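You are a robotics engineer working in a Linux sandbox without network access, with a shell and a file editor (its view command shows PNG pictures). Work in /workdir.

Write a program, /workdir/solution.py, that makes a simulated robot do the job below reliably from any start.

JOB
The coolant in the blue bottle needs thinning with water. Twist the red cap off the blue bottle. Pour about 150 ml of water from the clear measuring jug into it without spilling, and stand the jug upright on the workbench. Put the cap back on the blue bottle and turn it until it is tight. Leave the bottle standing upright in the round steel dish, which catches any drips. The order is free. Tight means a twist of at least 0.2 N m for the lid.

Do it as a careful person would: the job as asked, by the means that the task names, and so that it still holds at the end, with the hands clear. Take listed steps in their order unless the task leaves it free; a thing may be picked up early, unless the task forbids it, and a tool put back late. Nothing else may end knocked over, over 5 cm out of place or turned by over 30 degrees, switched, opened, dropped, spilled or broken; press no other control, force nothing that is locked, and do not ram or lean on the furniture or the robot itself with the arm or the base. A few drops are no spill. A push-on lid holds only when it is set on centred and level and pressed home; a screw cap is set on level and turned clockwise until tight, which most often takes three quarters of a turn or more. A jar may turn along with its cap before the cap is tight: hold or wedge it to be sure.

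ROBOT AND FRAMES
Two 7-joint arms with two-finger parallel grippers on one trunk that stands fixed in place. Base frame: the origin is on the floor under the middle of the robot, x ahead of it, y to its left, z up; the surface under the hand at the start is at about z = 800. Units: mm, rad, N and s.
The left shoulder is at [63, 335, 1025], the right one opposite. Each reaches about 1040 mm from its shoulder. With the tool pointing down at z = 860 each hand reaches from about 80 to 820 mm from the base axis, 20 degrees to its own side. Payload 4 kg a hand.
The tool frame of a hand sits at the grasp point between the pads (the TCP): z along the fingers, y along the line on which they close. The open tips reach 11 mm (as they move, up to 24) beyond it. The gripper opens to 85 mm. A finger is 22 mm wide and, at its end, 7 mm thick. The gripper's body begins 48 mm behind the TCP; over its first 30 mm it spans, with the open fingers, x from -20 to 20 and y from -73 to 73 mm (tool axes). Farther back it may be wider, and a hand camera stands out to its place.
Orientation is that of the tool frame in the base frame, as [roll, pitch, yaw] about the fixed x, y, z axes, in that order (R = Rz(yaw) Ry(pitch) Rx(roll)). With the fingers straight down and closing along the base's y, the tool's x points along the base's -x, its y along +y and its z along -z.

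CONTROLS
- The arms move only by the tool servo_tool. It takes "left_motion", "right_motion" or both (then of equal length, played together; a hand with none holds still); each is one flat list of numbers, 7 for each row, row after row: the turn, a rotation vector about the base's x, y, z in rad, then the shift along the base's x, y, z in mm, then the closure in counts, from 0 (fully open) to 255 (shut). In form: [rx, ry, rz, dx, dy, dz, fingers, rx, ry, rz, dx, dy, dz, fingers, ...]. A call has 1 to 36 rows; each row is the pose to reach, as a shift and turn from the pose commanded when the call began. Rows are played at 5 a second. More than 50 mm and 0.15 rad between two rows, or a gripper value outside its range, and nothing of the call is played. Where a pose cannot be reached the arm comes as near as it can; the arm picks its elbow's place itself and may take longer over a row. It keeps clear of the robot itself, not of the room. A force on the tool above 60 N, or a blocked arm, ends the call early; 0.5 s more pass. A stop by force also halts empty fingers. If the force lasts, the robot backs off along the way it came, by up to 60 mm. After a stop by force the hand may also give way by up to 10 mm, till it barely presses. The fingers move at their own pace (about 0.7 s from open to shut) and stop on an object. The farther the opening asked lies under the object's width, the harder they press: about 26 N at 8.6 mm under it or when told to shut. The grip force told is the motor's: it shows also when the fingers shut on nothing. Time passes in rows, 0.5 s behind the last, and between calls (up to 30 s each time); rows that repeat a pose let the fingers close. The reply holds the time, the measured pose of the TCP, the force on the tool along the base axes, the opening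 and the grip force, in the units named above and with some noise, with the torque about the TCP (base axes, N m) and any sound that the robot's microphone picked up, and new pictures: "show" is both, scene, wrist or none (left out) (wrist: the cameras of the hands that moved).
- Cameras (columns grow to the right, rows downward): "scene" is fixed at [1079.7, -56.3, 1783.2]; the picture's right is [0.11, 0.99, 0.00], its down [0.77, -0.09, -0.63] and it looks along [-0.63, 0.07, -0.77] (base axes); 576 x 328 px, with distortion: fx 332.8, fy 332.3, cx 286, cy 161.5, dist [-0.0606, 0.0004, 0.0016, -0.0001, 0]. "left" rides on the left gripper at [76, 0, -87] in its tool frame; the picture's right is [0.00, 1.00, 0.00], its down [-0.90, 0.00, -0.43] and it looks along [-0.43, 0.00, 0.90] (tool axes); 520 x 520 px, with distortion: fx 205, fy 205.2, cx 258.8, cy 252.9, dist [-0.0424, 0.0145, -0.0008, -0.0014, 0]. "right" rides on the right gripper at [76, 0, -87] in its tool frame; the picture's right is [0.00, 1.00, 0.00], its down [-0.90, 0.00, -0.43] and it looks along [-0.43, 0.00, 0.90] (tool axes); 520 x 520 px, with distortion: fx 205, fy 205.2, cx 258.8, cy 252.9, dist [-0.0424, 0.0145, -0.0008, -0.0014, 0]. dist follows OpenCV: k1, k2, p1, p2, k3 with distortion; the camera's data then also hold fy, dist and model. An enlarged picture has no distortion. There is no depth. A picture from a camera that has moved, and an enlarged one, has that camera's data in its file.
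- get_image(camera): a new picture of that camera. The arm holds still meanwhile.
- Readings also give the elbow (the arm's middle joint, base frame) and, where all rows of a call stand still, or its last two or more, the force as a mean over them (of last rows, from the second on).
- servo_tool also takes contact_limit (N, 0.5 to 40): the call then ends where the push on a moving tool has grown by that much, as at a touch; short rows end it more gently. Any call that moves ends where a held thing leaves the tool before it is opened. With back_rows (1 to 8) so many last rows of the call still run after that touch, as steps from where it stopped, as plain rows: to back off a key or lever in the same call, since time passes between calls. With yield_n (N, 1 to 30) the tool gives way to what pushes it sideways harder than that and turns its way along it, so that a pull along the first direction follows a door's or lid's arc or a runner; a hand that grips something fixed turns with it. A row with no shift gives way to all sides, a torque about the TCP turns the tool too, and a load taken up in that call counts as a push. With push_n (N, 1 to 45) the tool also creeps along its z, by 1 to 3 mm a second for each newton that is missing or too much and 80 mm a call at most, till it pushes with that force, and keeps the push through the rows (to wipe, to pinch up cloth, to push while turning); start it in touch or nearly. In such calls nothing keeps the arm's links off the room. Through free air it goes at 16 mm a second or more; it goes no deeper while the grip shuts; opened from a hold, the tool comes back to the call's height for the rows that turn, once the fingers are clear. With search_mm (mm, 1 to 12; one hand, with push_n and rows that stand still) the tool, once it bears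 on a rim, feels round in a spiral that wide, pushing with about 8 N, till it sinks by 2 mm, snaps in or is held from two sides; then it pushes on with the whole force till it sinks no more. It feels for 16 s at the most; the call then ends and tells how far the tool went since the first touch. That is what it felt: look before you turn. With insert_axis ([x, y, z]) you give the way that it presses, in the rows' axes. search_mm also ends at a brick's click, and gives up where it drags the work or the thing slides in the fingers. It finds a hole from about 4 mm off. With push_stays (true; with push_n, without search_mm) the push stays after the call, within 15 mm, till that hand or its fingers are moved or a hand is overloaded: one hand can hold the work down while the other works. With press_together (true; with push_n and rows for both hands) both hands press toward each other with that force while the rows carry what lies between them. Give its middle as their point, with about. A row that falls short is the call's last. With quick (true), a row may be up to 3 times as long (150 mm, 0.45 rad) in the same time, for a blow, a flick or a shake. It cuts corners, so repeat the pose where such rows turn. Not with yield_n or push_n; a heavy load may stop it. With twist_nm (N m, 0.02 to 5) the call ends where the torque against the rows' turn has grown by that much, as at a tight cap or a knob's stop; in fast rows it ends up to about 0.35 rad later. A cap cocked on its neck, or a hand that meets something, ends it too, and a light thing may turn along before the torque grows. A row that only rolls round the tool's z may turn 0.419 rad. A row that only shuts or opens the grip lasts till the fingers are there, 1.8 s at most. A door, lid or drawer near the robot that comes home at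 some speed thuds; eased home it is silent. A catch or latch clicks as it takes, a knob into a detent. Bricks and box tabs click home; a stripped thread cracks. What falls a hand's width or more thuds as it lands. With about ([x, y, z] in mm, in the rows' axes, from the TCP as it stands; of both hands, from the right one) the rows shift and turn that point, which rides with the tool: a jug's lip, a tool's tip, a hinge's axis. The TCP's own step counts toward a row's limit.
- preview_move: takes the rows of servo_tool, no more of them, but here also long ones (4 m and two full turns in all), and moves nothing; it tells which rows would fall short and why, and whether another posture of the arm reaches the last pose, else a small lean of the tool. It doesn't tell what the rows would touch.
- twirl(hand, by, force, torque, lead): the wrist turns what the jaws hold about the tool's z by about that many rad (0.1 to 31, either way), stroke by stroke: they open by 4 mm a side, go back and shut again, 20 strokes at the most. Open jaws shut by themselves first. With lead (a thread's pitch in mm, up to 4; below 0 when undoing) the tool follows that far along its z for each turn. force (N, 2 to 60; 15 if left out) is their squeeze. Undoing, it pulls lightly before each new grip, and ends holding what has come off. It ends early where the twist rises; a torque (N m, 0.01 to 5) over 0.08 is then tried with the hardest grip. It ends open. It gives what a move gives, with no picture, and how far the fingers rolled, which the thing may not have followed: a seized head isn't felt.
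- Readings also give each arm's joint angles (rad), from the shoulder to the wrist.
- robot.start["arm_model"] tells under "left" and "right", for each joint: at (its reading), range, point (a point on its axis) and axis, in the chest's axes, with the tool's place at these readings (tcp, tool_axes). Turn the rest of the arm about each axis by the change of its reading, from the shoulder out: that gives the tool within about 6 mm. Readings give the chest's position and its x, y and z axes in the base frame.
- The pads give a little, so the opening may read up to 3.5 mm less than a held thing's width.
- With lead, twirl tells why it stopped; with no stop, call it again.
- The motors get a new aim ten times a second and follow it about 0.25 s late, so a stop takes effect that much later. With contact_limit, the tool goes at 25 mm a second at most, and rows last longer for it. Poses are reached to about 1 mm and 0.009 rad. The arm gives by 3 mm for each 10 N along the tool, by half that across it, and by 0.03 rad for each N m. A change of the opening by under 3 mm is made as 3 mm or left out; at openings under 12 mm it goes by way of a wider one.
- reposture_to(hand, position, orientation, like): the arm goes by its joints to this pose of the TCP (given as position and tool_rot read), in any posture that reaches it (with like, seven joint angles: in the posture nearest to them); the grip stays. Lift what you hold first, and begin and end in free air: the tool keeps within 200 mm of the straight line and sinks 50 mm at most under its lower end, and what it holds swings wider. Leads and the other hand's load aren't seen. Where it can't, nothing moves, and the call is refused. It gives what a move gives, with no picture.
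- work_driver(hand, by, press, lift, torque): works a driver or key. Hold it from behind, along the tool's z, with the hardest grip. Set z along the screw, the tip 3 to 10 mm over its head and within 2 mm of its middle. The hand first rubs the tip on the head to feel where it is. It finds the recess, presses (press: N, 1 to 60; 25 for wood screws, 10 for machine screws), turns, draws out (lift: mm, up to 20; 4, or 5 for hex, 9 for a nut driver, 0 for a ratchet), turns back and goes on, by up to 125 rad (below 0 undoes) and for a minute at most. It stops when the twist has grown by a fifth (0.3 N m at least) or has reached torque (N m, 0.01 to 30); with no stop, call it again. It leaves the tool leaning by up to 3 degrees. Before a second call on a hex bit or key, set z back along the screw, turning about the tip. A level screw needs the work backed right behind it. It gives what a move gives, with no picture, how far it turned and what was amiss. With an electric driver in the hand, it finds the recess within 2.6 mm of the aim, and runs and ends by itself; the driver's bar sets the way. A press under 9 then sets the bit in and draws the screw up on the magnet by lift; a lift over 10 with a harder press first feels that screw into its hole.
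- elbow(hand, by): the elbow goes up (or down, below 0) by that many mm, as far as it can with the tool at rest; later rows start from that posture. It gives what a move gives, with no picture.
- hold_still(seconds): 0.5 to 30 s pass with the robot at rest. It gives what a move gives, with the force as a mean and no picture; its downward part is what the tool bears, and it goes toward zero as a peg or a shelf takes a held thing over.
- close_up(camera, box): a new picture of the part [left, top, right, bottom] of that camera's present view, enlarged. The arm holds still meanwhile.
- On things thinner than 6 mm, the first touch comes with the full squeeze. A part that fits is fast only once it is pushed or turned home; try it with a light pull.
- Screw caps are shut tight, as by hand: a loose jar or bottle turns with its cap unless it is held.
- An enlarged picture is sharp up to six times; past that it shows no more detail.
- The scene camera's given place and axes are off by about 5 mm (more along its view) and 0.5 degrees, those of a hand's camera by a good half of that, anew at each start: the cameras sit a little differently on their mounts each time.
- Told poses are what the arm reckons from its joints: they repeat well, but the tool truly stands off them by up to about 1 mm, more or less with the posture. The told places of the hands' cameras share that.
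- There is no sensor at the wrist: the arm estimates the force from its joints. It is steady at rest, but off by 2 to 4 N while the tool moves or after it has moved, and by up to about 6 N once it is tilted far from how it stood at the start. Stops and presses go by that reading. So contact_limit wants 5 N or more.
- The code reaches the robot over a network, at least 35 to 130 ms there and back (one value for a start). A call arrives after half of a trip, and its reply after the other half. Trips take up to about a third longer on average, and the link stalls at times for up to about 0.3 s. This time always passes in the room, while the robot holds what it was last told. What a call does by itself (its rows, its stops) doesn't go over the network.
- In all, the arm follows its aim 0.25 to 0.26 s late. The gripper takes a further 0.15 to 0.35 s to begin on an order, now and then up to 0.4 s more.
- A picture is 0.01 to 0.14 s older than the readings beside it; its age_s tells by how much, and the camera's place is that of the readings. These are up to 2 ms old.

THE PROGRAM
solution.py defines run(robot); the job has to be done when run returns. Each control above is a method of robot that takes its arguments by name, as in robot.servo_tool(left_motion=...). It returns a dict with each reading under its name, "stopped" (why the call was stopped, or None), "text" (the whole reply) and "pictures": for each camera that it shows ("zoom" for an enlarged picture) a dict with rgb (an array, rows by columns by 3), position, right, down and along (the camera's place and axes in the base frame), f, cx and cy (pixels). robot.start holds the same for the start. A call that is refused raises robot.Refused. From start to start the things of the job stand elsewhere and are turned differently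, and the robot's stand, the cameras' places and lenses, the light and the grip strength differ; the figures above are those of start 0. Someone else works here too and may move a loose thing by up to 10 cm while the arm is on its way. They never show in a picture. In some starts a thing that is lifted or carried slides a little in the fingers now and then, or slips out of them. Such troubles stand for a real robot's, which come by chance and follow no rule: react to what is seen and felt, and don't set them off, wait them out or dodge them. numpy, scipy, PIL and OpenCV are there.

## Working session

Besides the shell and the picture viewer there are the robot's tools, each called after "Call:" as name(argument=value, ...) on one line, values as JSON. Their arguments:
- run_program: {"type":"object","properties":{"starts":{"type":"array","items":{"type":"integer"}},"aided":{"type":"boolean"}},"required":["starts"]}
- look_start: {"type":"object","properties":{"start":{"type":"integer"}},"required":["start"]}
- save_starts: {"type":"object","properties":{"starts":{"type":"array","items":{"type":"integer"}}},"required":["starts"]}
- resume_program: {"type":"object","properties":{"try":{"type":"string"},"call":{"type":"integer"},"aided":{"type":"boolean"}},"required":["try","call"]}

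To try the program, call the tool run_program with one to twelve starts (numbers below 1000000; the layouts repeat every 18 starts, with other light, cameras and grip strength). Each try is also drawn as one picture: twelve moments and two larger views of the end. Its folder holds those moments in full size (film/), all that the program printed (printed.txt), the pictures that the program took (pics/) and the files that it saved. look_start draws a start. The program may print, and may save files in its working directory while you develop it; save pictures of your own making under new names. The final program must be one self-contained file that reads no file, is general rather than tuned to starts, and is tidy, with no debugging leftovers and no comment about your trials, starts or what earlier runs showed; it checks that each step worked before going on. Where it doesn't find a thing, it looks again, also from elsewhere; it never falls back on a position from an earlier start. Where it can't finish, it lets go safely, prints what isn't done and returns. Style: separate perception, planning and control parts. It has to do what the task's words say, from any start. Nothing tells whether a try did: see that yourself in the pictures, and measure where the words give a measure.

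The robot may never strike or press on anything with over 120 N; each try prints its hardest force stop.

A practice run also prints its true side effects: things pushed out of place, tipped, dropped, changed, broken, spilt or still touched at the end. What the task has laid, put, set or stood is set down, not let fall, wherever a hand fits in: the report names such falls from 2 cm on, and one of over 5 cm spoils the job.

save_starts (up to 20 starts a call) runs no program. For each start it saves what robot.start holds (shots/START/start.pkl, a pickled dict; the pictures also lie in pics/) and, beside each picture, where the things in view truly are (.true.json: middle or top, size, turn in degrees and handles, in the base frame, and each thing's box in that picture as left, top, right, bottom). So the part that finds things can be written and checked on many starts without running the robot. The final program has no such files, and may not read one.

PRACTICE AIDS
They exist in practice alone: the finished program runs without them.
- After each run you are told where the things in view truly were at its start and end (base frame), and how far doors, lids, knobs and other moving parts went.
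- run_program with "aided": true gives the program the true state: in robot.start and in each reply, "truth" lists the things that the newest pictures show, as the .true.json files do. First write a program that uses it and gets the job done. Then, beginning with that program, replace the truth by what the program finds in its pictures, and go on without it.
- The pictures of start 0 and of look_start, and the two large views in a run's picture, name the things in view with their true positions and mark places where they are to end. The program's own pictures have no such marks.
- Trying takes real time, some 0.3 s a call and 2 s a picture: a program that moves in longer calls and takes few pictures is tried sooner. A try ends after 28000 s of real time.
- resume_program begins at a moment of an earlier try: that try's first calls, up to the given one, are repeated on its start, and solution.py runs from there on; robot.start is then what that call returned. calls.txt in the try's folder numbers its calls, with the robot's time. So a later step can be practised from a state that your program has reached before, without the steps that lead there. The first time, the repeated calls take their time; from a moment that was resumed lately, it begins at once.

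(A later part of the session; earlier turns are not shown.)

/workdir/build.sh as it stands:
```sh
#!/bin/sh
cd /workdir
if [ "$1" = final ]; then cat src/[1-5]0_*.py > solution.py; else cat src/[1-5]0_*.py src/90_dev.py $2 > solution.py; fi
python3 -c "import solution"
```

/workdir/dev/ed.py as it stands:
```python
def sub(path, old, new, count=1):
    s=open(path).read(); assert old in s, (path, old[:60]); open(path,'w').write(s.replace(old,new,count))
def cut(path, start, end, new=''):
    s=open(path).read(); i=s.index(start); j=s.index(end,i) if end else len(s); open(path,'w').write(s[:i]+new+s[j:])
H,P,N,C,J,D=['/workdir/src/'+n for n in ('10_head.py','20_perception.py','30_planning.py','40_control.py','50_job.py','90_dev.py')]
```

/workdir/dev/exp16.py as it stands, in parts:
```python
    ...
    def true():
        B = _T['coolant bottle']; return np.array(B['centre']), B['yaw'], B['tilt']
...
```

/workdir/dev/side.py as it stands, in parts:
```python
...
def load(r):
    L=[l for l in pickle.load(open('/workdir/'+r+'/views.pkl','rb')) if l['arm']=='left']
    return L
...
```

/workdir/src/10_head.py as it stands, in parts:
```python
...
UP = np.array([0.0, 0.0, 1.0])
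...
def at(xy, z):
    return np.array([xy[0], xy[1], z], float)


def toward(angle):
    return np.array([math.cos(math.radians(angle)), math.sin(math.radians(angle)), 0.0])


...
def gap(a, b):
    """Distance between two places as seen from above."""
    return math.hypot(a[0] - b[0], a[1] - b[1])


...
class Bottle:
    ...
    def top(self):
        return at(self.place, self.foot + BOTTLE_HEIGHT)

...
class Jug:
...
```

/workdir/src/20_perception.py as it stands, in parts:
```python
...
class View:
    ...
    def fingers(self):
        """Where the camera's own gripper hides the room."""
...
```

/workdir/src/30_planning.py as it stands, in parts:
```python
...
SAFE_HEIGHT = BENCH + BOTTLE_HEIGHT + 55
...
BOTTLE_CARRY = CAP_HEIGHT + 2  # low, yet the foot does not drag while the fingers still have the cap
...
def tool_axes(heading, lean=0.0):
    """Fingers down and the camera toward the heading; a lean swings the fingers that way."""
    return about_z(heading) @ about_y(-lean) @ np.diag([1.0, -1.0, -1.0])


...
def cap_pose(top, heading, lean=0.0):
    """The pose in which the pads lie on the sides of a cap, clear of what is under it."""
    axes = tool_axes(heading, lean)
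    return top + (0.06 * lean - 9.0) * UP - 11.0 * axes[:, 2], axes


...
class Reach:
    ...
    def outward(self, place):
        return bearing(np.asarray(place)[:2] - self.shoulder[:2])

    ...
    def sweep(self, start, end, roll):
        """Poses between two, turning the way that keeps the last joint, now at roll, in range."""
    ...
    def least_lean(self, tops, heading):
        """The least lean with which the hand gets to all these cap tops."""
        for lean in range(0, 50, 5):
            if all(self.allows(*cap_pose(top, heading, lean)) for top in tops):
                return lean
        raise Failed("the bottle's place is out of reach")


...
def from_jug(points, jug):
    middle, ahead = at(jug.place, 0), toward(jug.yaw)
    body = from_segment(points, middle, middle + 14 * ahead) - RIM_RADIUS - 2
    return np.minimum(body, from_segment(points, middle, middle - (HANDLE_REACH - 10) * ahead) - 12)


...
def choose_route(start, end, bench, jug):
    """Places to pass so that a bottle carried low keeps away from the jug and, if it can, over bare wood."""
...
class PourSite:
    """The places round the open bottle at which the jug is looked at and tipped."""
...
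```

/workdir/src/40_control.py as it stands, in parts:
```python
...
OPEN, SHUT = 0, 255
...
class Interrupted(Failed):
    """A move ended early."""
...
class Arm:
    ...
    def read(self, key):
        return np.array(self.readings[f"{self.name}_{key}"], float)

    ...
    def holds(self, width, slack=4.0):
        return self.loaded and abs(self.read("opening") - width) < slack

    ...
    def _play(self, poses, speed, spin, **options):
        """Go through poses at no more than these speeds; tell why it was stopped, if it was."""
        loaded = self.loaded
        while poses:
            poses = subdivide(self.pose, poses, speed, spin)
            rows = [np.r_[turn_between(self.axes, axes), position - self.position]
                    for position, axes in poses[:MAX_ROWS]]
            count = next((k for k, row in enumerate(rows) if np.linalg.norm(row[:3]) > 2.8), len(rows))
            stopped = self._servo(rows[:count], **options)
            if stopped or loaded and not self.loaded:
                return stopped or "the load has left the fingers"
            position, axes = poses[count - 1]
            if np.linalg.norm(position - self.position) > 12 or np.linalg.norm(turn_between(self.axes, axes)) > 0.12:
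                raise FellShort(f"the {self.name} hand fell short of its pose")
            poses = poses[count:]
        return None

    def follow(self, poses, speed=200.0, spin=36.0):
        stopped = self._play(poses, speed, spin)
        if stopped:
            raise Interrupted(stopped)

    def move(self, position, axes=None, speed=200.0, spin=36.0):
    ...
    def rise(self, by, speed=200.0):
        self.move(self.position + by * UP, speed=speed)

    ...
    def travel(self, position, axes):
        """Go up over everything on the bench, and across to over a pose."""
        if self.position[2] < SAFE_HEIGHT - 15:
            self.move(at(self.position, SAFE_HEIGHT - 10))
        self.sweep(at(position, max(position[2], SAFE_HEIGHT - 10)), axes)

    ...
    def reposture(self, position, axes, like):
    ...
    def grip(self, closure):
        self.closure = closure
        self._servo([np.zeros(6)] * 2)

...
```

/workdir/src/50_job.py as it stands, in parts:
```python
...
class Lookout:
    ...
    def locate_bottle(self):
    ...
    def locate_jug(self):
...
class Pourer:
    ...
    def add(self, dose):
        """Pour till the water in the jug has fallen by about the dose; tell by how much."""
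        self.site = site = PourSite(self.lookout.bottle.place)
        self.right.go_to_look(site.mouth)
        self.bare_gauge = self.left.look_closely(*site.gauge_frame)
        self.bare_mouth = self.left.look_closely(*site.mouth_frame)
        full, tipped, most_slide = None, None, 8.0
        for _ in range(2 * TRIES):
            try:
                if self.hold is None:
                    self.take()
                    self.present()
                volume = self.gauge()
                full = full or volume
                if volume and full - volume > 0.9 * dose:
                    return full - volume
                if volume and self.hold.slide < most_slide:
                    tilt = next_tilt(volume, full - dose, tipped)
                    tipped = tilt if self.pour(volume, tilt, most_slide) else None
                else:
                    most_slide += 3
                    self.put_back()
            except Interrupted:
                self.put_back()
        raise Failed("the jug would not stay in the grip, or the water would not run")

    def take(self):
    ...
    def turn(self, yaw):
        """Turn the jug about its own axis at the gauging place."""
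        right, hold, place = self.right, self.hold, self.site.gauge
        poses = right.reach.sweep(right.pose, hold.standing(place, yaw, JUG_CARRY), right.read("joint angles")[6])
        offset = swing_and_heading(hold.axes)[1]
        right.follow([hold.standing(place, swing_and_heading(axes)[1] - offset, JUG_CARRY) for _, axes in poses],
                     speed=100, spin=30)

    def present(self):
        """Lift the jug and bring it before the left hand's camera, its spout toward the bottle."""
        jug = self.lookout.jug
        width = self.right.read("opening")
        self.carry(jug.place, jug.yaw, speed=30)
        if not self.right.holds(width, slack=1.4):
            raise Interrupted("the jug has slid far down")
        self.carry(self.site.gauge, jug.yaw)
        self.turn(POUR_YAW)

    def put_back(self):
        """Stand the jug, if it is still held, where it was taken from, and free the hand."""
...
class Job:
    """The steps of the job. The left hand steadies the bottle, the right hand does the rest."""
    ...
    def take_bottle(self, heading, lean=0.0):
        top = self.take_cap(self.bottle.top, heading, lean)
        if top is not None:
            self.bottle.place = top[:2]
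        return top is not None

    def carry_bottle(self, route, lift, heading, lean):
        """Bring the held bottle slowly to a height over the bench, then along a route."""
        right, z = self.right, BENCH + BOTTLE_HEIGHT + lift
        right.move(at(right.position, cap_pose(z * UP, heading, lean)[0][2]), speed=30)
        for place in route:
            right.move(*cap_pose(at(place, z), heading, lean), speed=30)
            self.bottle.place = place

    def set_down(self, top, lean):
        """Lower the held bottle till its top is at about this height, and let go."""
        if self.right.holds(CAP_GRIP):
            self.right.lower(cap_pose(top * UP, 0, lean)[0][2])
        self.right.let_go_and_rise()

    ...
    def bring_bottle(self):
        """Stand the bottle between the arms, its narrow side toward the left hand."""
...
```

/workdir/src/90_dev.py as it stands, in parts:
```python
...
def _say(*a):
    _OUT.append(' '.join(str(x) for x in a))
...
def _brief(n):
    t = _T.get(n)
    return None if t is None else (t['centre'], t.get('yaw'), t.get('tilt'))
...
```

Call:
run_program(starts=[1000,1001,1002,1003,1004,1005,1006,1007,1008,1009,1010,1011])

```text
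start 1000: the program ran to its end; ended at 382 s after 166 calls; force stops 0; side effects: none; picture: runs/036_start1000/film.png
truly, at the start (base frame, mm): coolant bottle middle [383.0, -97.0, 911.0], turned -72.0 degrees; measuring jug middle [447.0, -437.0, 872.0], turned -16.0 degrees; workbench top [732.0, 227.0, 800.0], turned -90.0 degrees; steel parts dish middle [675.0, -220.0, 821.0], turned -90.0 degrees; lid middle [383.0, -97.0, 1015.0], turned -73.0 degrees
truly, at the end (base frame, mm): coolant bottle middle [676.0, -221.0, 925.0], turned -96.0 degrees; measuring jug middle [449.0, -437.0, 872.0], turned -17.0 degrees; workbench top [732.0, 227.0, 800.0], turned -90.0 degrees; steel parts dish middle [675.0, -220.0, 821.0], turned -90.0 degrees; lid middle [676.0, -221.0, 1029.0], turned 134.0 degrees; new pump inlet nut middle [711.0, -7.0, 937.0], turned to -0.0 degrees (shut 0.0, open 360.0); new pump soap barb middle [803.0, -84.0, 880.0], slid to 0.0 (shut 0.0, open 0.0); spanner middle [625.0, 230.0, 804.0], turned -86.0 degrees; extension bar middle [602.0, 0.0, 807.0], turned 2.0 degrees; socket middle [715.0, 158.0, 813.0], turned -75.0 degrees; pliers middle [623.0, -412.0, 808.0], turned -82.0 degrees; socket middle [719.0, 194.0, 813.0], turned -95.0 degrees; socket middle [715.0, 230.0, 813.0], turned -115.0 degrees; new pump middle [800.0, 0.0, 876.0], turned 110.0 degrees; socket middle [719.0, 122.0, 813.0], turned -55.0 degrees; funnel middle [920.0, -230.0, 862.0], turned -60.0 degrees
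truly, parts that move: new pump inlet nut turns from 0 (shut) to 360 (open) degrees: -0 at the start, -0 to -0 on the way, -0 at the end; right washer wheel turns from 0 (shut) to 360 (open) degrees: 0 at the start, 0 to 0 on the way, 0 at the end; new pump soap barb slides from 0 (shut) to 0 (open) mm: 0 at the start, 0 to 0 on the way, 0 at the end
Poured about 152 ml.
The job is done.

start 1001: the program ran to its end; ended at 373 s after 164 calls; force stops 0; side effects: none; picture: runs/036_start1001/film.png
truly, at the start (base frame, mm): coolant bottle middle [412.0, 47.0, 911.0], turned 35.0 degrees; measuring jug middle [440.0, -214.0, 872.0], turned -84.0 degrees; workbench top [733.0, 226.0, 800.0], turned -90.0 degrees; steel parts dish middle [675.0, -220.0, 821.0], turned -90.0 degrees; lid middle [412.0, 47.0, 1015.0], turned 35.0 degrees
truly, at the end (base frame, mm): coolant bottle middle [676.0, -220.0, 925.0], turned 85.0 degrees; measuring jug middle [444.0, -215.0, 872.0], turned -75.0 degrees; workbench top [733.0, 226.0, 800.0], turned -90.0 degrees; steel parts dish middle [675.0, -220.0, 821.0], turned -90.0 degrees; lid middle [676.0, -220.0, 1029.0], turned -42.0 degrees; new pump inlet nut middle [711.0, -7.0, 937.0], turned to -0.0 degrees (shut 0.0, open 360.0); new pump soap barb middle [803.0, -85.0, 880.0], slid to 0.0 (shut 0.0, open 0.0); spanner middle [625.0, 230.0, 804.0], turned -86.0 degrees; pliers middle [622.0, -412.0, 808.0], turned -82.0 degrees; socket middle [715.0, 230.0, 813.0], turned -115.0 degrees; new pump middle [800.0, 0.0, 876.0], turned 110.0 degrees; socket middle [719.0, 194.0, 813.0], turned -95.0 degrees; socket middle [715.0, 158.0, 813.0], turned -75.0 degrees; socket middle [719.0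, 122.0, 813.0], turned -55.0 degrees; extension bar middle [602.0, 0.0, 807.0], turned 2.0 degrees; funnel middle [920.0, -230.0, 862.0], turned -60.0 degrees
truly, parts that move: new pump inlet nut turns from 0 (shut) to 360 (open) degrees: -0 at the start, -0 to -0 on the way, -0 at the end; right washer wheel turns from 0 (shut) to 360 (open) degrees: 0 at the start, 0 to 0 on the way, 0 at the end; new pump soap barb slides from 0 (shut) to 0 (open) mm: 0 at the start, 0 to 0 on the way, 0 at the end
Poured about 150 ml.
The job is done.

start 1002: the program ran to its end; ended at 476 s after 202 calls; force stops 0; side effects: none; picture: runs/036_start1002/film.png
truly, at the start (base frame, mm): coolant bottle middle [433.0, -13.0, 911.0], turned 70.0 degrees; measuring jug middle [479.0, -304.0, 872.0], turned -119.0 degrees; workbench top [783.0, 276.0, 800.0], turned -90.0 degrees; steel parts dish middle [725.0, -170.0, 821.0], turned -90.0 degrees; lid middle [433.0, -13.0, 1015.0], turned 70.0 degrees
truly, at the end (base frame, mm): coolant bottle middle [724.0, -170.0, 925.0], turned 83.0 degrees; measuring jug middle [478.0, -312.0, 872.0], turned -121.0 degrees; workbench top [783.0, 276.0, 800.0], turned -90.0 degrees; steel parts dish middle [725.0, -170.0, 821.0], turned -90.0 degrees; lid middle [724.0, -170.0, 1029.0], turned -95.0 degrees; new pump inlet nut middle [761.0, 43.0, 937.0], turned to -0.0 degrees (shut 0.0, open 360.0); new pump soap barb middle [853.0, -35.0, 880.0], slid to 0.0 (shut 0.0, open 0.0); extension bar middle [652.0, 50.0, 807.0], turned 2.0 degrees; spanner middle [675.0, 280.0, 804.0], turned -86.0 degrees; pliers middle [672.0, -362.0, 808.0], turned -82.0 degrees; new pump middle [850.0, 50.0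, 876.0], turned 110.0 degrees; socket middle [765.0, 208.0, 813.0], turned -75.0 degrees; socket middle [769.0, 172.0, 813.0], turned -55.0 degrees; funnel middle [970.0, -180.0, 862.0], turned -60.0 degrees; socket middle [769.0, 244.0, 813.0], turned -95.0 degrees; socket middle [765.0, 280.0, 813.0], turned -115.0 degrees
truly, parts that move: new pump inlet nut turns from 0 (shut) to 360 (open) degrees: -0 at the start, -0 to -0 on the way, -0 at the end; new pump soap barb slides from 0 (shut) to 0 (open) mm: 0 at the start, 0 to 0 on the way, 0 at the end
Poured about 147 ml.
The job is done.

start 1003: the program ran to its end; ended at 363 s after 158 calls; force stops 0; side effects: none; picture: runs/036_start1003/film.png
truly, at the start (base frame, mm): coolant bottle middle [579.0, 118.0, 911.0], turned 176.0 degrees; measuring jug middle [522.0, -243.0, 872.0], turned 27.0 degrees; workbench top [833.0, 276.0, 800.0], turned -90.0 degrees; steel parts dish middle [803.0, -174.0, 821.0], turned -172.0 degrees; lid middle [579.0, 118.0, 1015.0], turned 176.0 degrees
truly, at the end (base frame, mm): coolant bottle middle [801.0, -175.0, 925.0], turned -97.0 degrees; measuring jug middle [523.0, -244.0, 872.0], turned 27.0 degrees; workbench top [833.0, 276.0, 800.0], turned -90.0 degrees; steel parts dish middle [803.0, -174.0, 821.0], turned -172.0 degrees; lid middle [801.0, -175.0, 1029.0], turned 81.0 degrees; new pump inlet nut middle [811.0, 43.0, 937.0], turned to -0.0 degrees (shut 0.0, open 360.0); new pump soap barb middle [903.0, -35.0, 880.0], slid to 0.0 (shut 0.0, open 0.0); new pump middle [900.0, 50.0, 876.0], turned 110.0 degrees; pliers middle [722.0, -362.0, 808.0], turned -82.0 degrees; spanner middle [725.0, 280.0, 804.0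], turned -86.0 degrees; extension bar middle [702.0, 50.0, 807.0], turned 2.0 degrees; funnel middle [1020.0, -180.0, 862.0], turned -60.0 degrees; socket middle [815.0, 208.0, 813.0], turned -75.0 degrees; socket middle [819.0, 244.0, 813.0], turned -95.0 degrees; socket middle [819.0, 172.0, 813.0], turned -55.0 degrees; socket middle [815.0, 280.0, 813.0], turned -115.0 degrees
truly, parts that move: new pump inlet nut turns from 0 (shut) to 360 (open) degrees: -0 at the start, -0 to -0 on the way, -0 at the end; new pump soap barb slides from 0 (shut) to 0 (open) mm: 0 at the start, 0 to 0 on the way, 0 at the end
Poured about 152 ml.
The job is done.

start 1004: the program ran to its end; ended at 384 s after 165 calls; force stops 0; side effects: none; picture: runs/036_start1004/film.png
truly, at the start (base frame, mm): coolant bottle middle [488.0, -78.0, 911.0], turned 155.0 degrees; measuring jug middle [485.0, -255.0, 872.0], turned 94.0 degrees; workbench top [733.0, 226.0, 800.0], turned -90.0 degrees; steel parts dish middle [728.0, -230.0, 821.0], turned -5.0 degrees; lid middle [488.0, -78.0, 1015.0], turned 155.0 degrees
truly, at the end (base frame, mm): coolant bottle middle [725.0, -228.0, 925.0], turned 83.0 degrees; measuring jug middle [485.0, -251.0, 872.0], turned 94.0 degrees; workbench top [733.0, 226.0, 800.0], turned -90.0 degrees; steel parts dish middle [728.0, -230.0, 821.0], turned -5.0 degrees; lid middle [725.0, -228.0, 1029.0], turned -48.0 degrees; new pump inlet nut middle [711.0, -7.0, 937.0], turned to -0.0 degrees (shut 0.0, open 360.0); new pump soap barb middle [803.0, -85.0, 880.0], slid to 0.0 (shut 0.0, open 0.0); spanner middle [625.0, 230.0, 804.0], turned -86.0 degrees; new pump middle [800.0, 0.0, 876.0], turned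 110.0 degrees; extension bar middle [602.0, 0.0, 807.0], turned 2.0 degrees; socket middle [715.0, 158.0, 813.0], turned -75.0 degrees; socket middle [719.0, 194.0, 813.0], turned -95.0 degrees; socket middle [715.0, 230.0, 813.0], turned -115.0 degrees; funnel middle [920.0, -230.0, 862.0], turned -60.0 degrees; pliers middle [622.0, -412.0, 808.0], turned -82.0 degrees; socket middle [719.0, 122.0, 813.0], turned -55.0 degrees
truly, parts that move: new pump inlet nut turns from 0 (shut) to 360 (open) degrees: -0 at the start, -0 to -0 on the way, -0 at the end; new pump soap barb slides from 0 (shut) to 0 (open) mm: 0 at the start, 0 to 0 on the way, 0 at the end; right washer wheel turns from 0 (shut) to 360 (open) degrees: 0 at the start, 0 to 0 on the way, 0 at the end
Poured about 145 ml.
The job is done.

start 1005: the program ran to its end; ended at 399 s after 172 calls; force stops 0; side effects: none; picture: runs/036_start1005/film.png
truly, at the start (base frame, mm): coolant bottle middle [449.0, -168.0, 911.0], turned -37.0 degrees; measuring jug middle [472.0, -364.0, 872.0], turned 53.0 degrees; workbench top [732.0, 277.0, 800.0], turned -90.0 degrees; steel parts dish middle [701.0, -160.0, 821.0], turned 177.0 degrees; lid middle [449.0, -168.0, 1015.0], turned -38.0 degrees
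truly, at the end (base frame, mm): coolant bottle middle [682.0, -102.0, 925.0], turned -96.0 degrees; measuring jug middle [469.0, -366.0, 872.0], turned 55.0 degrees; workbench top [732.0, 277.0, 800.0], turned -90.0 degrees; steel parts dish middle [683.0, -100.0, 821.0], turned 179.0 degrees; lid middle [682.0, -102.0, 1029.0], turned 80.0 degrees; new pump inlet nut middle [711.0, 43.0, 937.0], turned to -0.0 degrees (shut 0.0, open 360.0); new pump soap barb middle [803.0, -34.0, 880.0], slid to 0.0 (shut 0.0, open 0.0); new pump middle [800.0, 50.0, 876.0], turned 110.0 degrees; extension bar middle [602.0, 50.0, 807.0], turned 2.0 degrees; spanner middle [625.0, 280.0, 804.0], turned -86.0 degrees; socket middle [715.0, 208.0, 813.0], turned -75.0 degrees; socket middle [719.0, 172.0, 813.0], turned -55.0 degrees; socket middle [719.0, 244.0, 813.0], turned -95.0 degrees; socket middle [715.0, 280.0, 813.0], turned -115.0 degrees; funnel middle [920.0, -180.0, 862.0], turned -60.0 degrees; pliers middle [623.0, -362.0, 808.0], turned -82.0 degrees
truly, parts that move: new pump inlet nut turns from 0 (shut) to 360 (open) degrees: -0 at the start, -0 to -0 on the way, -0 at the end; new pump soap barb slides from 0 (shut) to 0 (open) mm: 0 at the start, 0 to 0 on the way, 0 at the end
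Poured about 140 ml.
The job is done.

start 1006: the program ran to its end; ended at 379 s after 160 calls; force stops 0; side effects: none; picture: runs/036_start1006/film.png
truly, at the start (base frame, mm): coolant bottle middle [501.0, -92.0, 911.0], turned 24.0 degrees; measuring jug middle [445.0, -378.0, 872.0], turned -99.0 degrees; workbench top [783.0, 226.0, 800.0], turned -90.0 degrees; steel parts dish middle [725.0, -220.0, 821.0], turned -90.0 degrees; lid middle [501.0, -92.0, 1015.0], turned 24.0 degrees
truly, at the end (base frame, mm): coolant bottle middle [725.0, -220.0, 925.0], turned 83.0 degrees; measuring jug middle [446.0, -379.0, 872.0], turned -100.0 degrees; workbench top [783.0, 226.0, 800.0], turned -90.0 degrees; steel parts dish middle [725.0, -220.0, 821.0], turned -90.0 degrees; lid middle [725.0, -220.0, 1029.0], turned -98.0 degrees; new pump inlet nut middle [761.0, -7.0, 937.0], turned to -0.0 degrees (shut 0.0, open 360.0); new pump soap barb middle [853.0, -85.0, 880.0], slid to 0.0 (shut 0.0, open 0.0); spanner middle [675.0, 230.0, 804.0], turned -86.0 degrees; pliers middle [672.0, -412.0, 808.0], turned -82.0 degrees; new pump middle [850.0, 0.0, 876.0], turned 110.0 degrees; extension bar middle [652.0, 0.0, 807.0], turned 2.0 degrees; socket middle [765.0, 158.0, 813.0], turned -75.0 degrees; socket middle [769.0, 194.0, 813.0], turned -95.0 degrees; socket middle [765.0, 230.0, 813.0], turned -115.0 degrees; funnel middle [970.0, -230.0, 862.0], turned -60.0 degrees; socket middle [769.0, 122.0, 813.0], turned -55.0 degrees
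truly, parts that move: new pump inlet nut turns from 0 (shut) to 360 (open) degrees: -0 at the start, -0 to -0 on the way, -0 at the end; new pump soap barb slides from 0 (shut) to 0 (open) mm: 0 at the start, 0 to 0 on the way, 0 at the end
Poured about 156 ml.
The job is done.

start 1007: the program ran to its end; ended at 383 s after 163 calls; force stops 0; side effects: none; picture: runs/036_start1007/film.png
truly, at the start (base frame, mm): coolant bottle middle [546.0, -150.0, 911.0], turned 138.0 degrees; measuring jug middle [484.0, -393.0, 872.0], turned -68.0 degrees; workbench top [783.0, 276.0, 800.0], turned -90.0 degrees; steel parts dish middle [763.0, -167.0, 821.0], turned -98.0 degrees; lid middle [546.0, -150.0, 1015.0], turned 138.0 degrees
truly, at the end (base frame, mm): coolant bottle middle [761.0, -167.0, 925.0], turned 84.0 degrees; measuring jug middle [486.0, -392.0, 872.0], turned -69.0 degrees; workbench top [783.0, 276.0, 800.0], turned -90.0 degrees; steel parts dish middle [763.0, -167.0, 821.0], turned -98.0 degrees; lid middle [761.0, -167.0, 1029.0], turned -112.0 degrees; new pump inlet nut middle [761.0, 43.0, 937.0], turned to -0.0 degrees (shut 0.0, open 360.0); new pump soap barb middle [853.0, -35.0, 880.0], slid to 0.0 (shut 0.0, open 0.0); extension bar middle [652.0, 50.0, 807.0], turned 2.0 degrees; new pump middle [850.0, 50.0, 876.0], turned 110.0 degrees; spanner middle [675.0, 280.0, 804.0], turned -86.0 degrees; pliers middle [672.0, -362.0, 808.0], turned -82.0 degrees; funnel middle [970.0, -180.0, 862.0], turned -60.0 degrees; socket middle [765.0, 208.0, 813.0], turned -75.0 degrees; socket middle [769.0, 172.0, 813.0], turned -55.0 degrees; socket middle [769.0, 244.0, 813.0], turned -95.0 degrees;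 socket middle [765.0, 280.0, 813.0], turned -115.0 degrees
truly, parts that move: new pump inlet nut turns from 0 (shut) to 360 (open) degrees: -0 at the start, -0 to -0 on the way, -0 at the end; new pump soap barb slides from 0 (shut) to 0 (open) mm: 0 at the start, 0 to 0 on the way, 0 at the end
Poured about 151 ml.
The job is done.

start 1008: the program ran to its end; ended at 394 s after 181 calls; force stops 0; side effects: none; picture: runs/036_start1008/film.png
truly, at the start (base frame, mm): coolant bottle middle [523.0, -48.0, 911.0], turned -20.0 degrees; measuring jug middle [412.0, -254.0, 872.0], turned -142.0 degrees; workbench top [733.0, 326.0, 800.0], turned -90.0 degrees; steel parts dish middle [675.0, -120.0, 821.0], turned -90.0 degrees; lid middle [523.0, -48.0, 1015.0], turned -20.0 degrees
truly, at the end (base frame, mm): coolant bottle middle [673.0, -121.0, 925.0], turned -93.0 degrees; measuring jug middle [412.0, -257.0, 872.0], turned -138.0 degrees; workbench top [733.0, 326.0, 800.0], turned -90.0 degrees; steel parts dish middle [675.0, -120.0, 821.0], turned -90.0 degrees; lid middle [673.0, -121.0, 1029.0], turned 137.0 degrees; new pump inlet nut middle [711.0, 93.0, 937.0], turned to -0.0 degrees (shut 0.0, open 360.0); extension bar middle [602.0, 100.0, 807.0], turned 2.0 degrees; new pump soap barb middle [803.0, 15.0, 880.0], slid to 0.0 (shut 0.0, open 0.0); spanner middle [625.0, 330.0, 804.0], turned -86.0 degrees; pliers middle [623.0, -312.0, 808.0], turned -82.0 degrees; socket middle [719.0, 222.0, 813.0], turned -55.0 degrees; socket middle [715.0, 258.0, 813.0], turned -75.0 degrees; new pump middle [800.0, 100.0, 876.0], turned 110.0 degrees; socket middle [719.0, 294.0, 813.0], turned -95.0 degrees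; socket middle [715.0, 330.0, 813.0], turned -115.0 degrees; funnel middle [920.0, -130.0, 862.0], turned -60.0 degrees
truly, parts that move: new pump inlet nut turns from 0 (shut) to 360 (open) degrees: -0 at the start, -0 to -0 on the way, -0 at the end; new pump soap barb slides from 0 (shut) to 0 (open) mm: 0 at the start, 0 to 0 on the way, 0 at the end
Poured about 151 ml.
The job is done.

start 1009: the program ran to its end; ended at 389 s after 160 calls; force stops 0; side effects: none; picture: runs/036_start1009/film.png
truly, at the start (base frame, mm): coolant bottle middle [576.0, 27.0, 911.0], turned 130.0 degrees; measuring jug middle [542.0, -211.0, 872.0], turned 159.0 degrees; workbench top [833.0, 226.0, 800.0], turned -90.0 degrees; steel parts dish middle [775.0, -220.0, 821.0], turned -90.0 degrees; lid middle [576.0, 27.0, 1015.0], turned 130.0 degrees
truly, at the end (base frame, mm): coolant bottle middle [775.0, -219.0, 925.0], turned 84.0 degrees; measuring jug middle [543.0, -211.0, 872.0], turned 159.0 degrees; workbench top [833.0, 226.0, 800.0], turned -90.0 degrees; steel parts dish middle [775.0, -220.0, 821.0], turned -90.0 degrees; lid middle [775.0, -219.0, 1029.0], turned -56.0 degrees; new pump inlet nut middle [811.0, -7.0, 937.0], turned to -0.0 degrees (shut 0.0, open 360.0); new pump soap barb middle [903.0, -85.0, 880.0], slid to 0.0 (shut 0.0, open 0.0); pliers middle [722.0, -412.0, 808.0], turned -82.0 degrees; new pump middle [900.0, 0.0, 876.0], turned 110.0 degrees; spanner middle [725.0, 230.0, 804.0], turned -86.0 degrees; extension bar middle [702.0, 0.0, 807.0], turned 2.0 degrees; funnel middle [1020.0, -230.0, 862.0], turned -60.0 degrees; socket middle [815.0, 230.0, 813.0], turned -115.0 degrees; socket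 middle [819.0, 194.0, 813.0], turned -95.0 degrees; socket middle [815.0, 158.0, 813.0], turned -75.0 degrees; socket middle [819.0, 122.0, 813.0], turned -55.0 degrees
truly, parts that move: new pump inlet nut turns from 0 (shut) to 360 (open) degrees: -0 at the start, -0 to -0 on the way, -0 at the end; new pump soap barb slides from 0 (shut) to 0 (open) mm: 0 at the start, 0 to 0 on the way, 0 at the end
Poured about 148 ml.
The job is done.

start 1010: the program ran to its end; ended at 378 s after 164 calls; force stops 0; side effects: none; picture: runs/036_start1010/film.png
truly, at the start (base frame, mm): coolant bottle middle [417.0, -64.0, 911.0], turned -115.0 degrees; measuring jug middle [482.0, -258.0, 872.0], turned 97.0 degrees; workbench top [783.0, 276.0, 800.0], turned -90.0 degrees; steel parts dish middle [739.0, -172.0, 821.0], turned -85.0 degrees; lid middle [417.0, -64.0, 1015.0], turned -115.0 degrees
truly, at the end (base frame, mm): coolant bottle middle [738.0, -173.0, 925.0], turned -96.0 degrees; measuring jug middle [480.0, -255.0, 872.0], turned 98.0 degrees; workbench top [783.0, 276.0, 800.0], turned -90.0 degrees; steel parts dish middle [739.0, -172.0, 821.0], turned -85.0 degrees; lid middle [738.0, -173.0, 1029.0], turned 83.0 degrees; new pump inlet nut middle [761.0, 43.0, 937.0], turned to -0.0 degrees (shut 0.0, open 360.0); new pump soap barb middle [853.0, -35.0, 880.0], slid to 0.0 (shut 0.0, open 0.0); extension bar middle [652.0, 50.0, 807.0], turned 2.0 degrees; spanner middle [675.0, 280.0, 804.0], turned -86.0 degrees; new pump middle [850.0, 50.0, 876.0], turned 110.0 degrees; pliers middle [672.0, -362.0, 808.0], turned -82.0 degrees; funnel middle [970.0, -180.0, 862.0], turned -60.0 degrees; socket middle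 [765.0, 208.0, 813.0], turned -75.0 degrees; socket middle [769.0, 172.0, 813.0], turned -55.0 degrees; socket middle [769.0, 244.0, 813.0], turned -95.0 degrees; socket middle [765.0, 280.0, 813.0], turned -115.0 degrees
truly, parts that move: new pump inlet nut turns from 0 (shut) to 360 (open) degrees: -0 at the start, -0 to -0 on the way, -0 at the end; new pump soap barb slides from 0 (shut) to 0 (open) mm: 0 at the start, 0 to 0 on the way, 0 at the end
Poured about 151 ml.
The job is done.

start 1011: the program ran to its end; ended at 422 s after 170 calls; force stops 0; side effects: none; picture: runs/036_start1011/film.png
truly, at the start (base frame, mm): coolant bottle middle [547.0, 105.0, 911.0], turned -59.0 degrees; measuring jug middle [575.0, -285.0, 872.0], turned 124.0 degrees; workbench top [833.0, 326.0, 800.0], turned -90.0 degrees; steel parts dish middle [775.0, -120.0, 821.0], turned -90.0 degrees; lid middle [547.0, 105.0, 1015.0], turned -59.0 degrees
truly, at the end (base frame, mm): coolant bottle middle [776.0, -121.0, 925.0], turned -97.0 degrees; measuring jug middle [574.0, -288.0, 872.0], turned 133.0 degrees; workbench top [833.0, 326.0, 800.0], turned -90.0 degrees; steel parts dish middle [775.0, -120.0, 821.0], turned -90.0 degrees; lid middle [776.0, -121.0, 1029.0], turned 83.0 degrees; new pump inlet nut middle [811.0, 93.0, 937.0], turned to -0.0 degrees (shut 0.0, open 360.0); new pump soap barb middle [903.0, 15.0, 880.0], slid to 0.0 (shut 0.0, open 0.0); extension bar middle [702.0, 100.0, 807.0], turned 2.0 degrees; pliers middle [723.0, -312.0, 808.0], turned -82.0 degrees; new pump middle [900.0, 100.0, 876.0], turned 110.0 degrees; spanner middle [725.0, 330.0, 804.0], turned -86.0 degrees; funnel middle [1020.0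, -130.0, 862.0], turned -60.0 degrees; socket middle [819.0, 222.0, 813.0], turned -55.0 degrees; socket middle [815.0, 258.0, 813.0], turned -75.0 degrees; socket middle [819.0, 294.0, 813.0], turned -95.0 degrees; socket middle [815.0, 330.0, 813.0], turned -115.0 degrees
truly, parts that move: new pump inlet nut turns from 0 (shut) to 360 (open) degrees: -0 at the start, -0 to -0 on the way, -0 at the end; new pump soap barb slides from 0 (shut) to 0 (open) mm: 0 at the start, 0 to 0 on the way, 0 at the end
Poured about 137 ml.
The job is done.
```

View /workdir/runs/036_start1005/film.png

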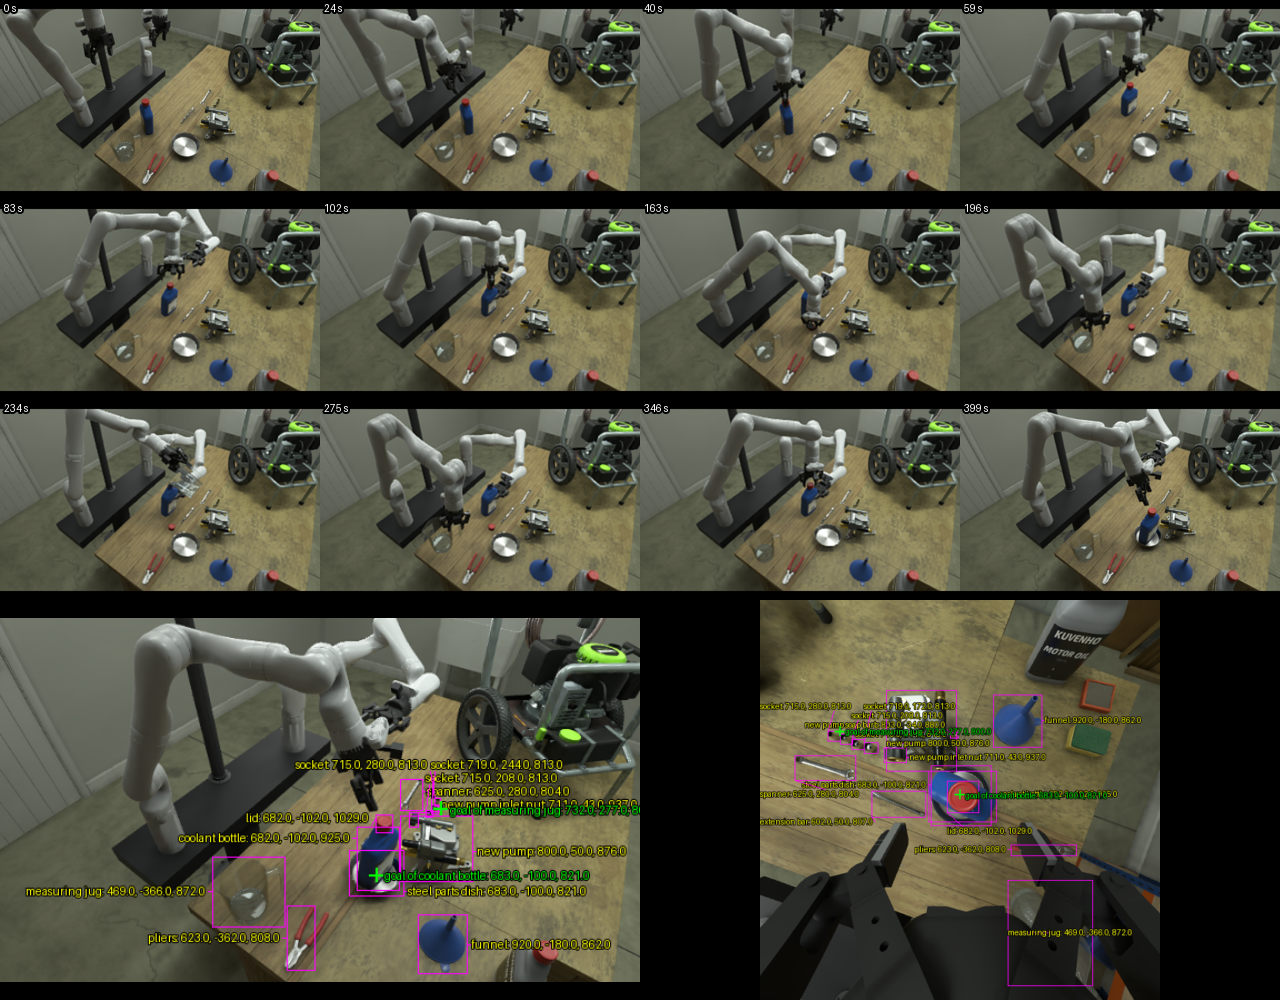

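```bash
cd /workdir && ls runs/036_start1002 && head -5 runs/036_start1002/calls.txt | cut -c1-200; for d in runs/036_*; do echo "$d $(grep -c . $d/calls.txt) left:$(grep -c 'left the' $d/calls.txt) twirls:$(grep -c twirl $d/calls.txt) pics:$(ls $d/pics/*.png | wc -l)"; done; grep twirl runs/036_start1002/calls.txt | cut -c1-250; ls runs/036_start1002/film
```

```text
calls.txt
film
film.png
pics
printed.txt
solution.py
1 7.8 s servo_tool
2 9.6 s servo_tool
3 17.6 s servo_tool
4 20.4 s servo_tool
5 20.5 s close_up
runs/036_start1000 166 left:0 twirls:2 pics:46
runs/036_start1001 164 left:0 twirls:2 pics:47
runs/036_start1002 202 left:0 twirls:2 pics:53
runs/036_start1003 158 left:0 twirls:2 pics:45
runs/036_start1004 165 left:0 twirls:2 pics:46
runs/036_start1005 172 left:0 twirls:2 pics:50
runs/036_start1006 160 left:0 twirls:2 pics:45
runs/036_start1007 163 left:0 twirls:2 pics:45
runs/036_start1008 181 left:0 twirls:2 pics:52
runs/036_start1009 160 left:0 twirls:2 pics:45
runs/036_start1010 164 left:0 twirls:2 pics:47
runs/036_start1011 170 left:0 twirls:2 pics:47
55 126.2 s twirl
172 428.4 s twirl
00_0s.png
01_24s.png
02_47s.png
03_71s.png
04_91s.png
05_144s.png
06_189s.png
07_230s.png
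08_271s.png
09_325s.png
10_428s.png
11_476s.png
```

```bash
cd /workdir && python3 - <<'EOF'
import glob,json,numpy as np
R=[]
for d in sorted(glob.glob('shots/*'),key=lambda s:int(s.split('/')[1]))[:18]:
    T={}
    for f in glob.glob(d+'/pics/*.true.json'):
        t=json.load(open(f)); t=t if isinstance(t,list) else t.get('things',t)
        for x in t: T.setdefault(x['name'],x)
    b=np.array(T['workbench'].get('top',T['workbench'].get('centre'))[:2])
    R.append([*(np.array(T[n]['centre'][:2])-b for n in ('coolant bottle','measuring jug','steel parts dish'))])
R=np.array(R); print(R.min(0),R.max(0)); print(np.linalg.norm(R[:,0]-R[:,1],axis=1).round(), np.linalg.norm(R[:,0]-R[:,2],axis=1).round(), np.linalg.norm(R[:,1]-R[:,2],axis=1).round()); print(T['workbench'])
EOF
```

```text
[[-366. -486.]
 [-351. -669.]
 [-124. -456.]] [[-210. -158.]
 [-248. -437.]
 [  -5. -436.]]
[234. 240. 205. 391. 157. 172. 212. 221. 283. 215. 346. 262. 295. 365.
 177. 197. 291. 251.] [168. 317. 340. 320. 265. 233. 283. 288. 240. 253. 317. 375. 332. 368.
 284. 252. 258. 218.] [295. 233. 271. 259. 276. 337. 345. 334. 294. 322. 315. 235. 280. 289.
 244. 307. 322. 359.]
{'name': 'workbench', 'top': [783.0, 276.0, 800.0], 'size': [1473.0, 815.0], 'yaw': -90.0}
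```

```bash
cd /workdir/dev && python3 - <<'EOF'
from ed import *
sub(C, '''        stopped = self._play(poses, speed, spin)
        if stopped:
            raise Interrupted(stopped)
''', '''        loaded = self.loaded
        stopped = self._play(poses, speed, spin)
        if stopped:
            print(f"The {self.name} hand {'lost its load' if loaded and not self.loaded else 'was stopped'}.")
            raise Interrupted(stopped)
''')
sub(J, '''                else:
                    most_slide += 3
''', '''                else:
                    print("The jug has slid in the fingers." if volume else "The water's level was not seen.")
                    most_slide += 3
''')
sub(J, '''            if not self.right.holds(width, slack=1.4):''' if False else '''            raise Interrupted("the jug has slid far down")''', '''            print("The jug has slid far down in the fingers.")
            raise Interrupted("the jug is held too high up")''')
EOF
cat > exp18.py <<'EOF'

def _scramble(robot):
    job = Job(robot); R, L, K, P = job.right, job.left, job.lookout, job.pourer
    rng = np.random.default_rng(int(robot.start['pictures']['right']['rgb'].sum()) % 99991)
    home = {a.name: (a.position, a.axes, a.read('joint angles')) for a in (L, R)}
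    b = np.array(_T['workbench']['top'][:2]) if 'top' in _T['workbench'] else None
    dish = np.array(_T['steel parts dish']['centre'][:2])
    while True:
        bp = b + rng.uniform([-360, -486], [-215, -158]); c = b + rng.uniform([-351, -669], [-248, -437]); jy = rng.uniform(-180, 180)
        jug = Jug(c + 14 * toward(jy)[:2], jy, 1)
        if gap(bp, c) > 155 and gap(bp, dish) > 168 and gap(c, dish) > 230 and from_jug(bp[None], jug)[0] > 72 and jug.place[0] - b[0] > -352 and jug.place[1] - b[1] > -675 and gap(bp, b + [-200, -226]) > 75: break
    L.travel(L.reach.shoulder + [340, 0, 180], tool_axes(0))
    job.bring_bottle()
    P.site = PourSite(K.bottle.place)
    for _ in range(4):
        try:
            P.take(); P.present(); K.jug = Jug(jug.place, jug.yaw, 1); P.put_back()
        except Interrupted: P.put_back()
        if gap(K.locate_jug().place, jug.place) < 15: break
    turn = rng.uniform(-90, 90)
    for _ in range(4):
        bottle = K.locate_bottle()
        if gap(bottle.place, bp) < 15: break
        h = R.reach.outward(bottle.place) - turn / 3
        lean = R.reach.least_lean([at(bottle.place, SAFE_HEIGHT), at(bp, SAFE_HEIGHT)], h)
        if job.take_bottle(h, lean):
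            with suppress(Interrupted):
                job.carry_bottle([bottle.place], BOTTLE_CARRY, h, lean)
                R.sweep(*cap_pose(bottle.top + BOTTLE_CARRY * UP, h + turn, lean), spin=30)
                job.carry_bottle(choose_route(bottle.place, bp, job.bench, K.jug), BOTTLE_CARRY, h + turn, lean)
            job.set_down(bottle.top[2], lean)
    R.rise(100); R.grip(OPEN)
    for a in (R, L): a.reposture(*home[a.name])
    start = dict(robot.start); start.update({k: v for k, v in R.readings.items() if k.startswith(('left_', 'right_'))})
    start['pictures'] = {n: robot.get_image(camera=n)['pictures'][n] for n in ('left', 'right')}
    robot.start = start
    _say('SCRAMBLED', _brief('coolant bottle'), _brief('measuring jug')); print('scrambled', _brief('coolant bottle'), _brief('measuring jug'))
_run0 = _run
def _run(robot):
    _scramble(robot); _run0(robot)
EOF
cd /workdir && ./build.sh dev dev/exp18.py && grep -n "print" src/[1-5]*
```

```text
src/40_control.py:80:            print(f"The {self.name} hand {'lost its load' if loaded and not self.loaded else 'was stopped'}.")
src/50_job.py:155:                    print("The jug has slid in the fingers." if volume else "The water's level was not seen.")
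src/50_job.py:198:            print("The jug has slid far down in the fingers.")
src/50_job.py:489:        print(f"Poured about {self.pourer.add(DOSE):.0f} ml.")
src/50_job.py:563:            print(f"Stopped, as {trouble}. Not done: {'; '.join(name for name, _ in steps[index:])}.")
src/50_job.py:565:    print("The job is done.")
```

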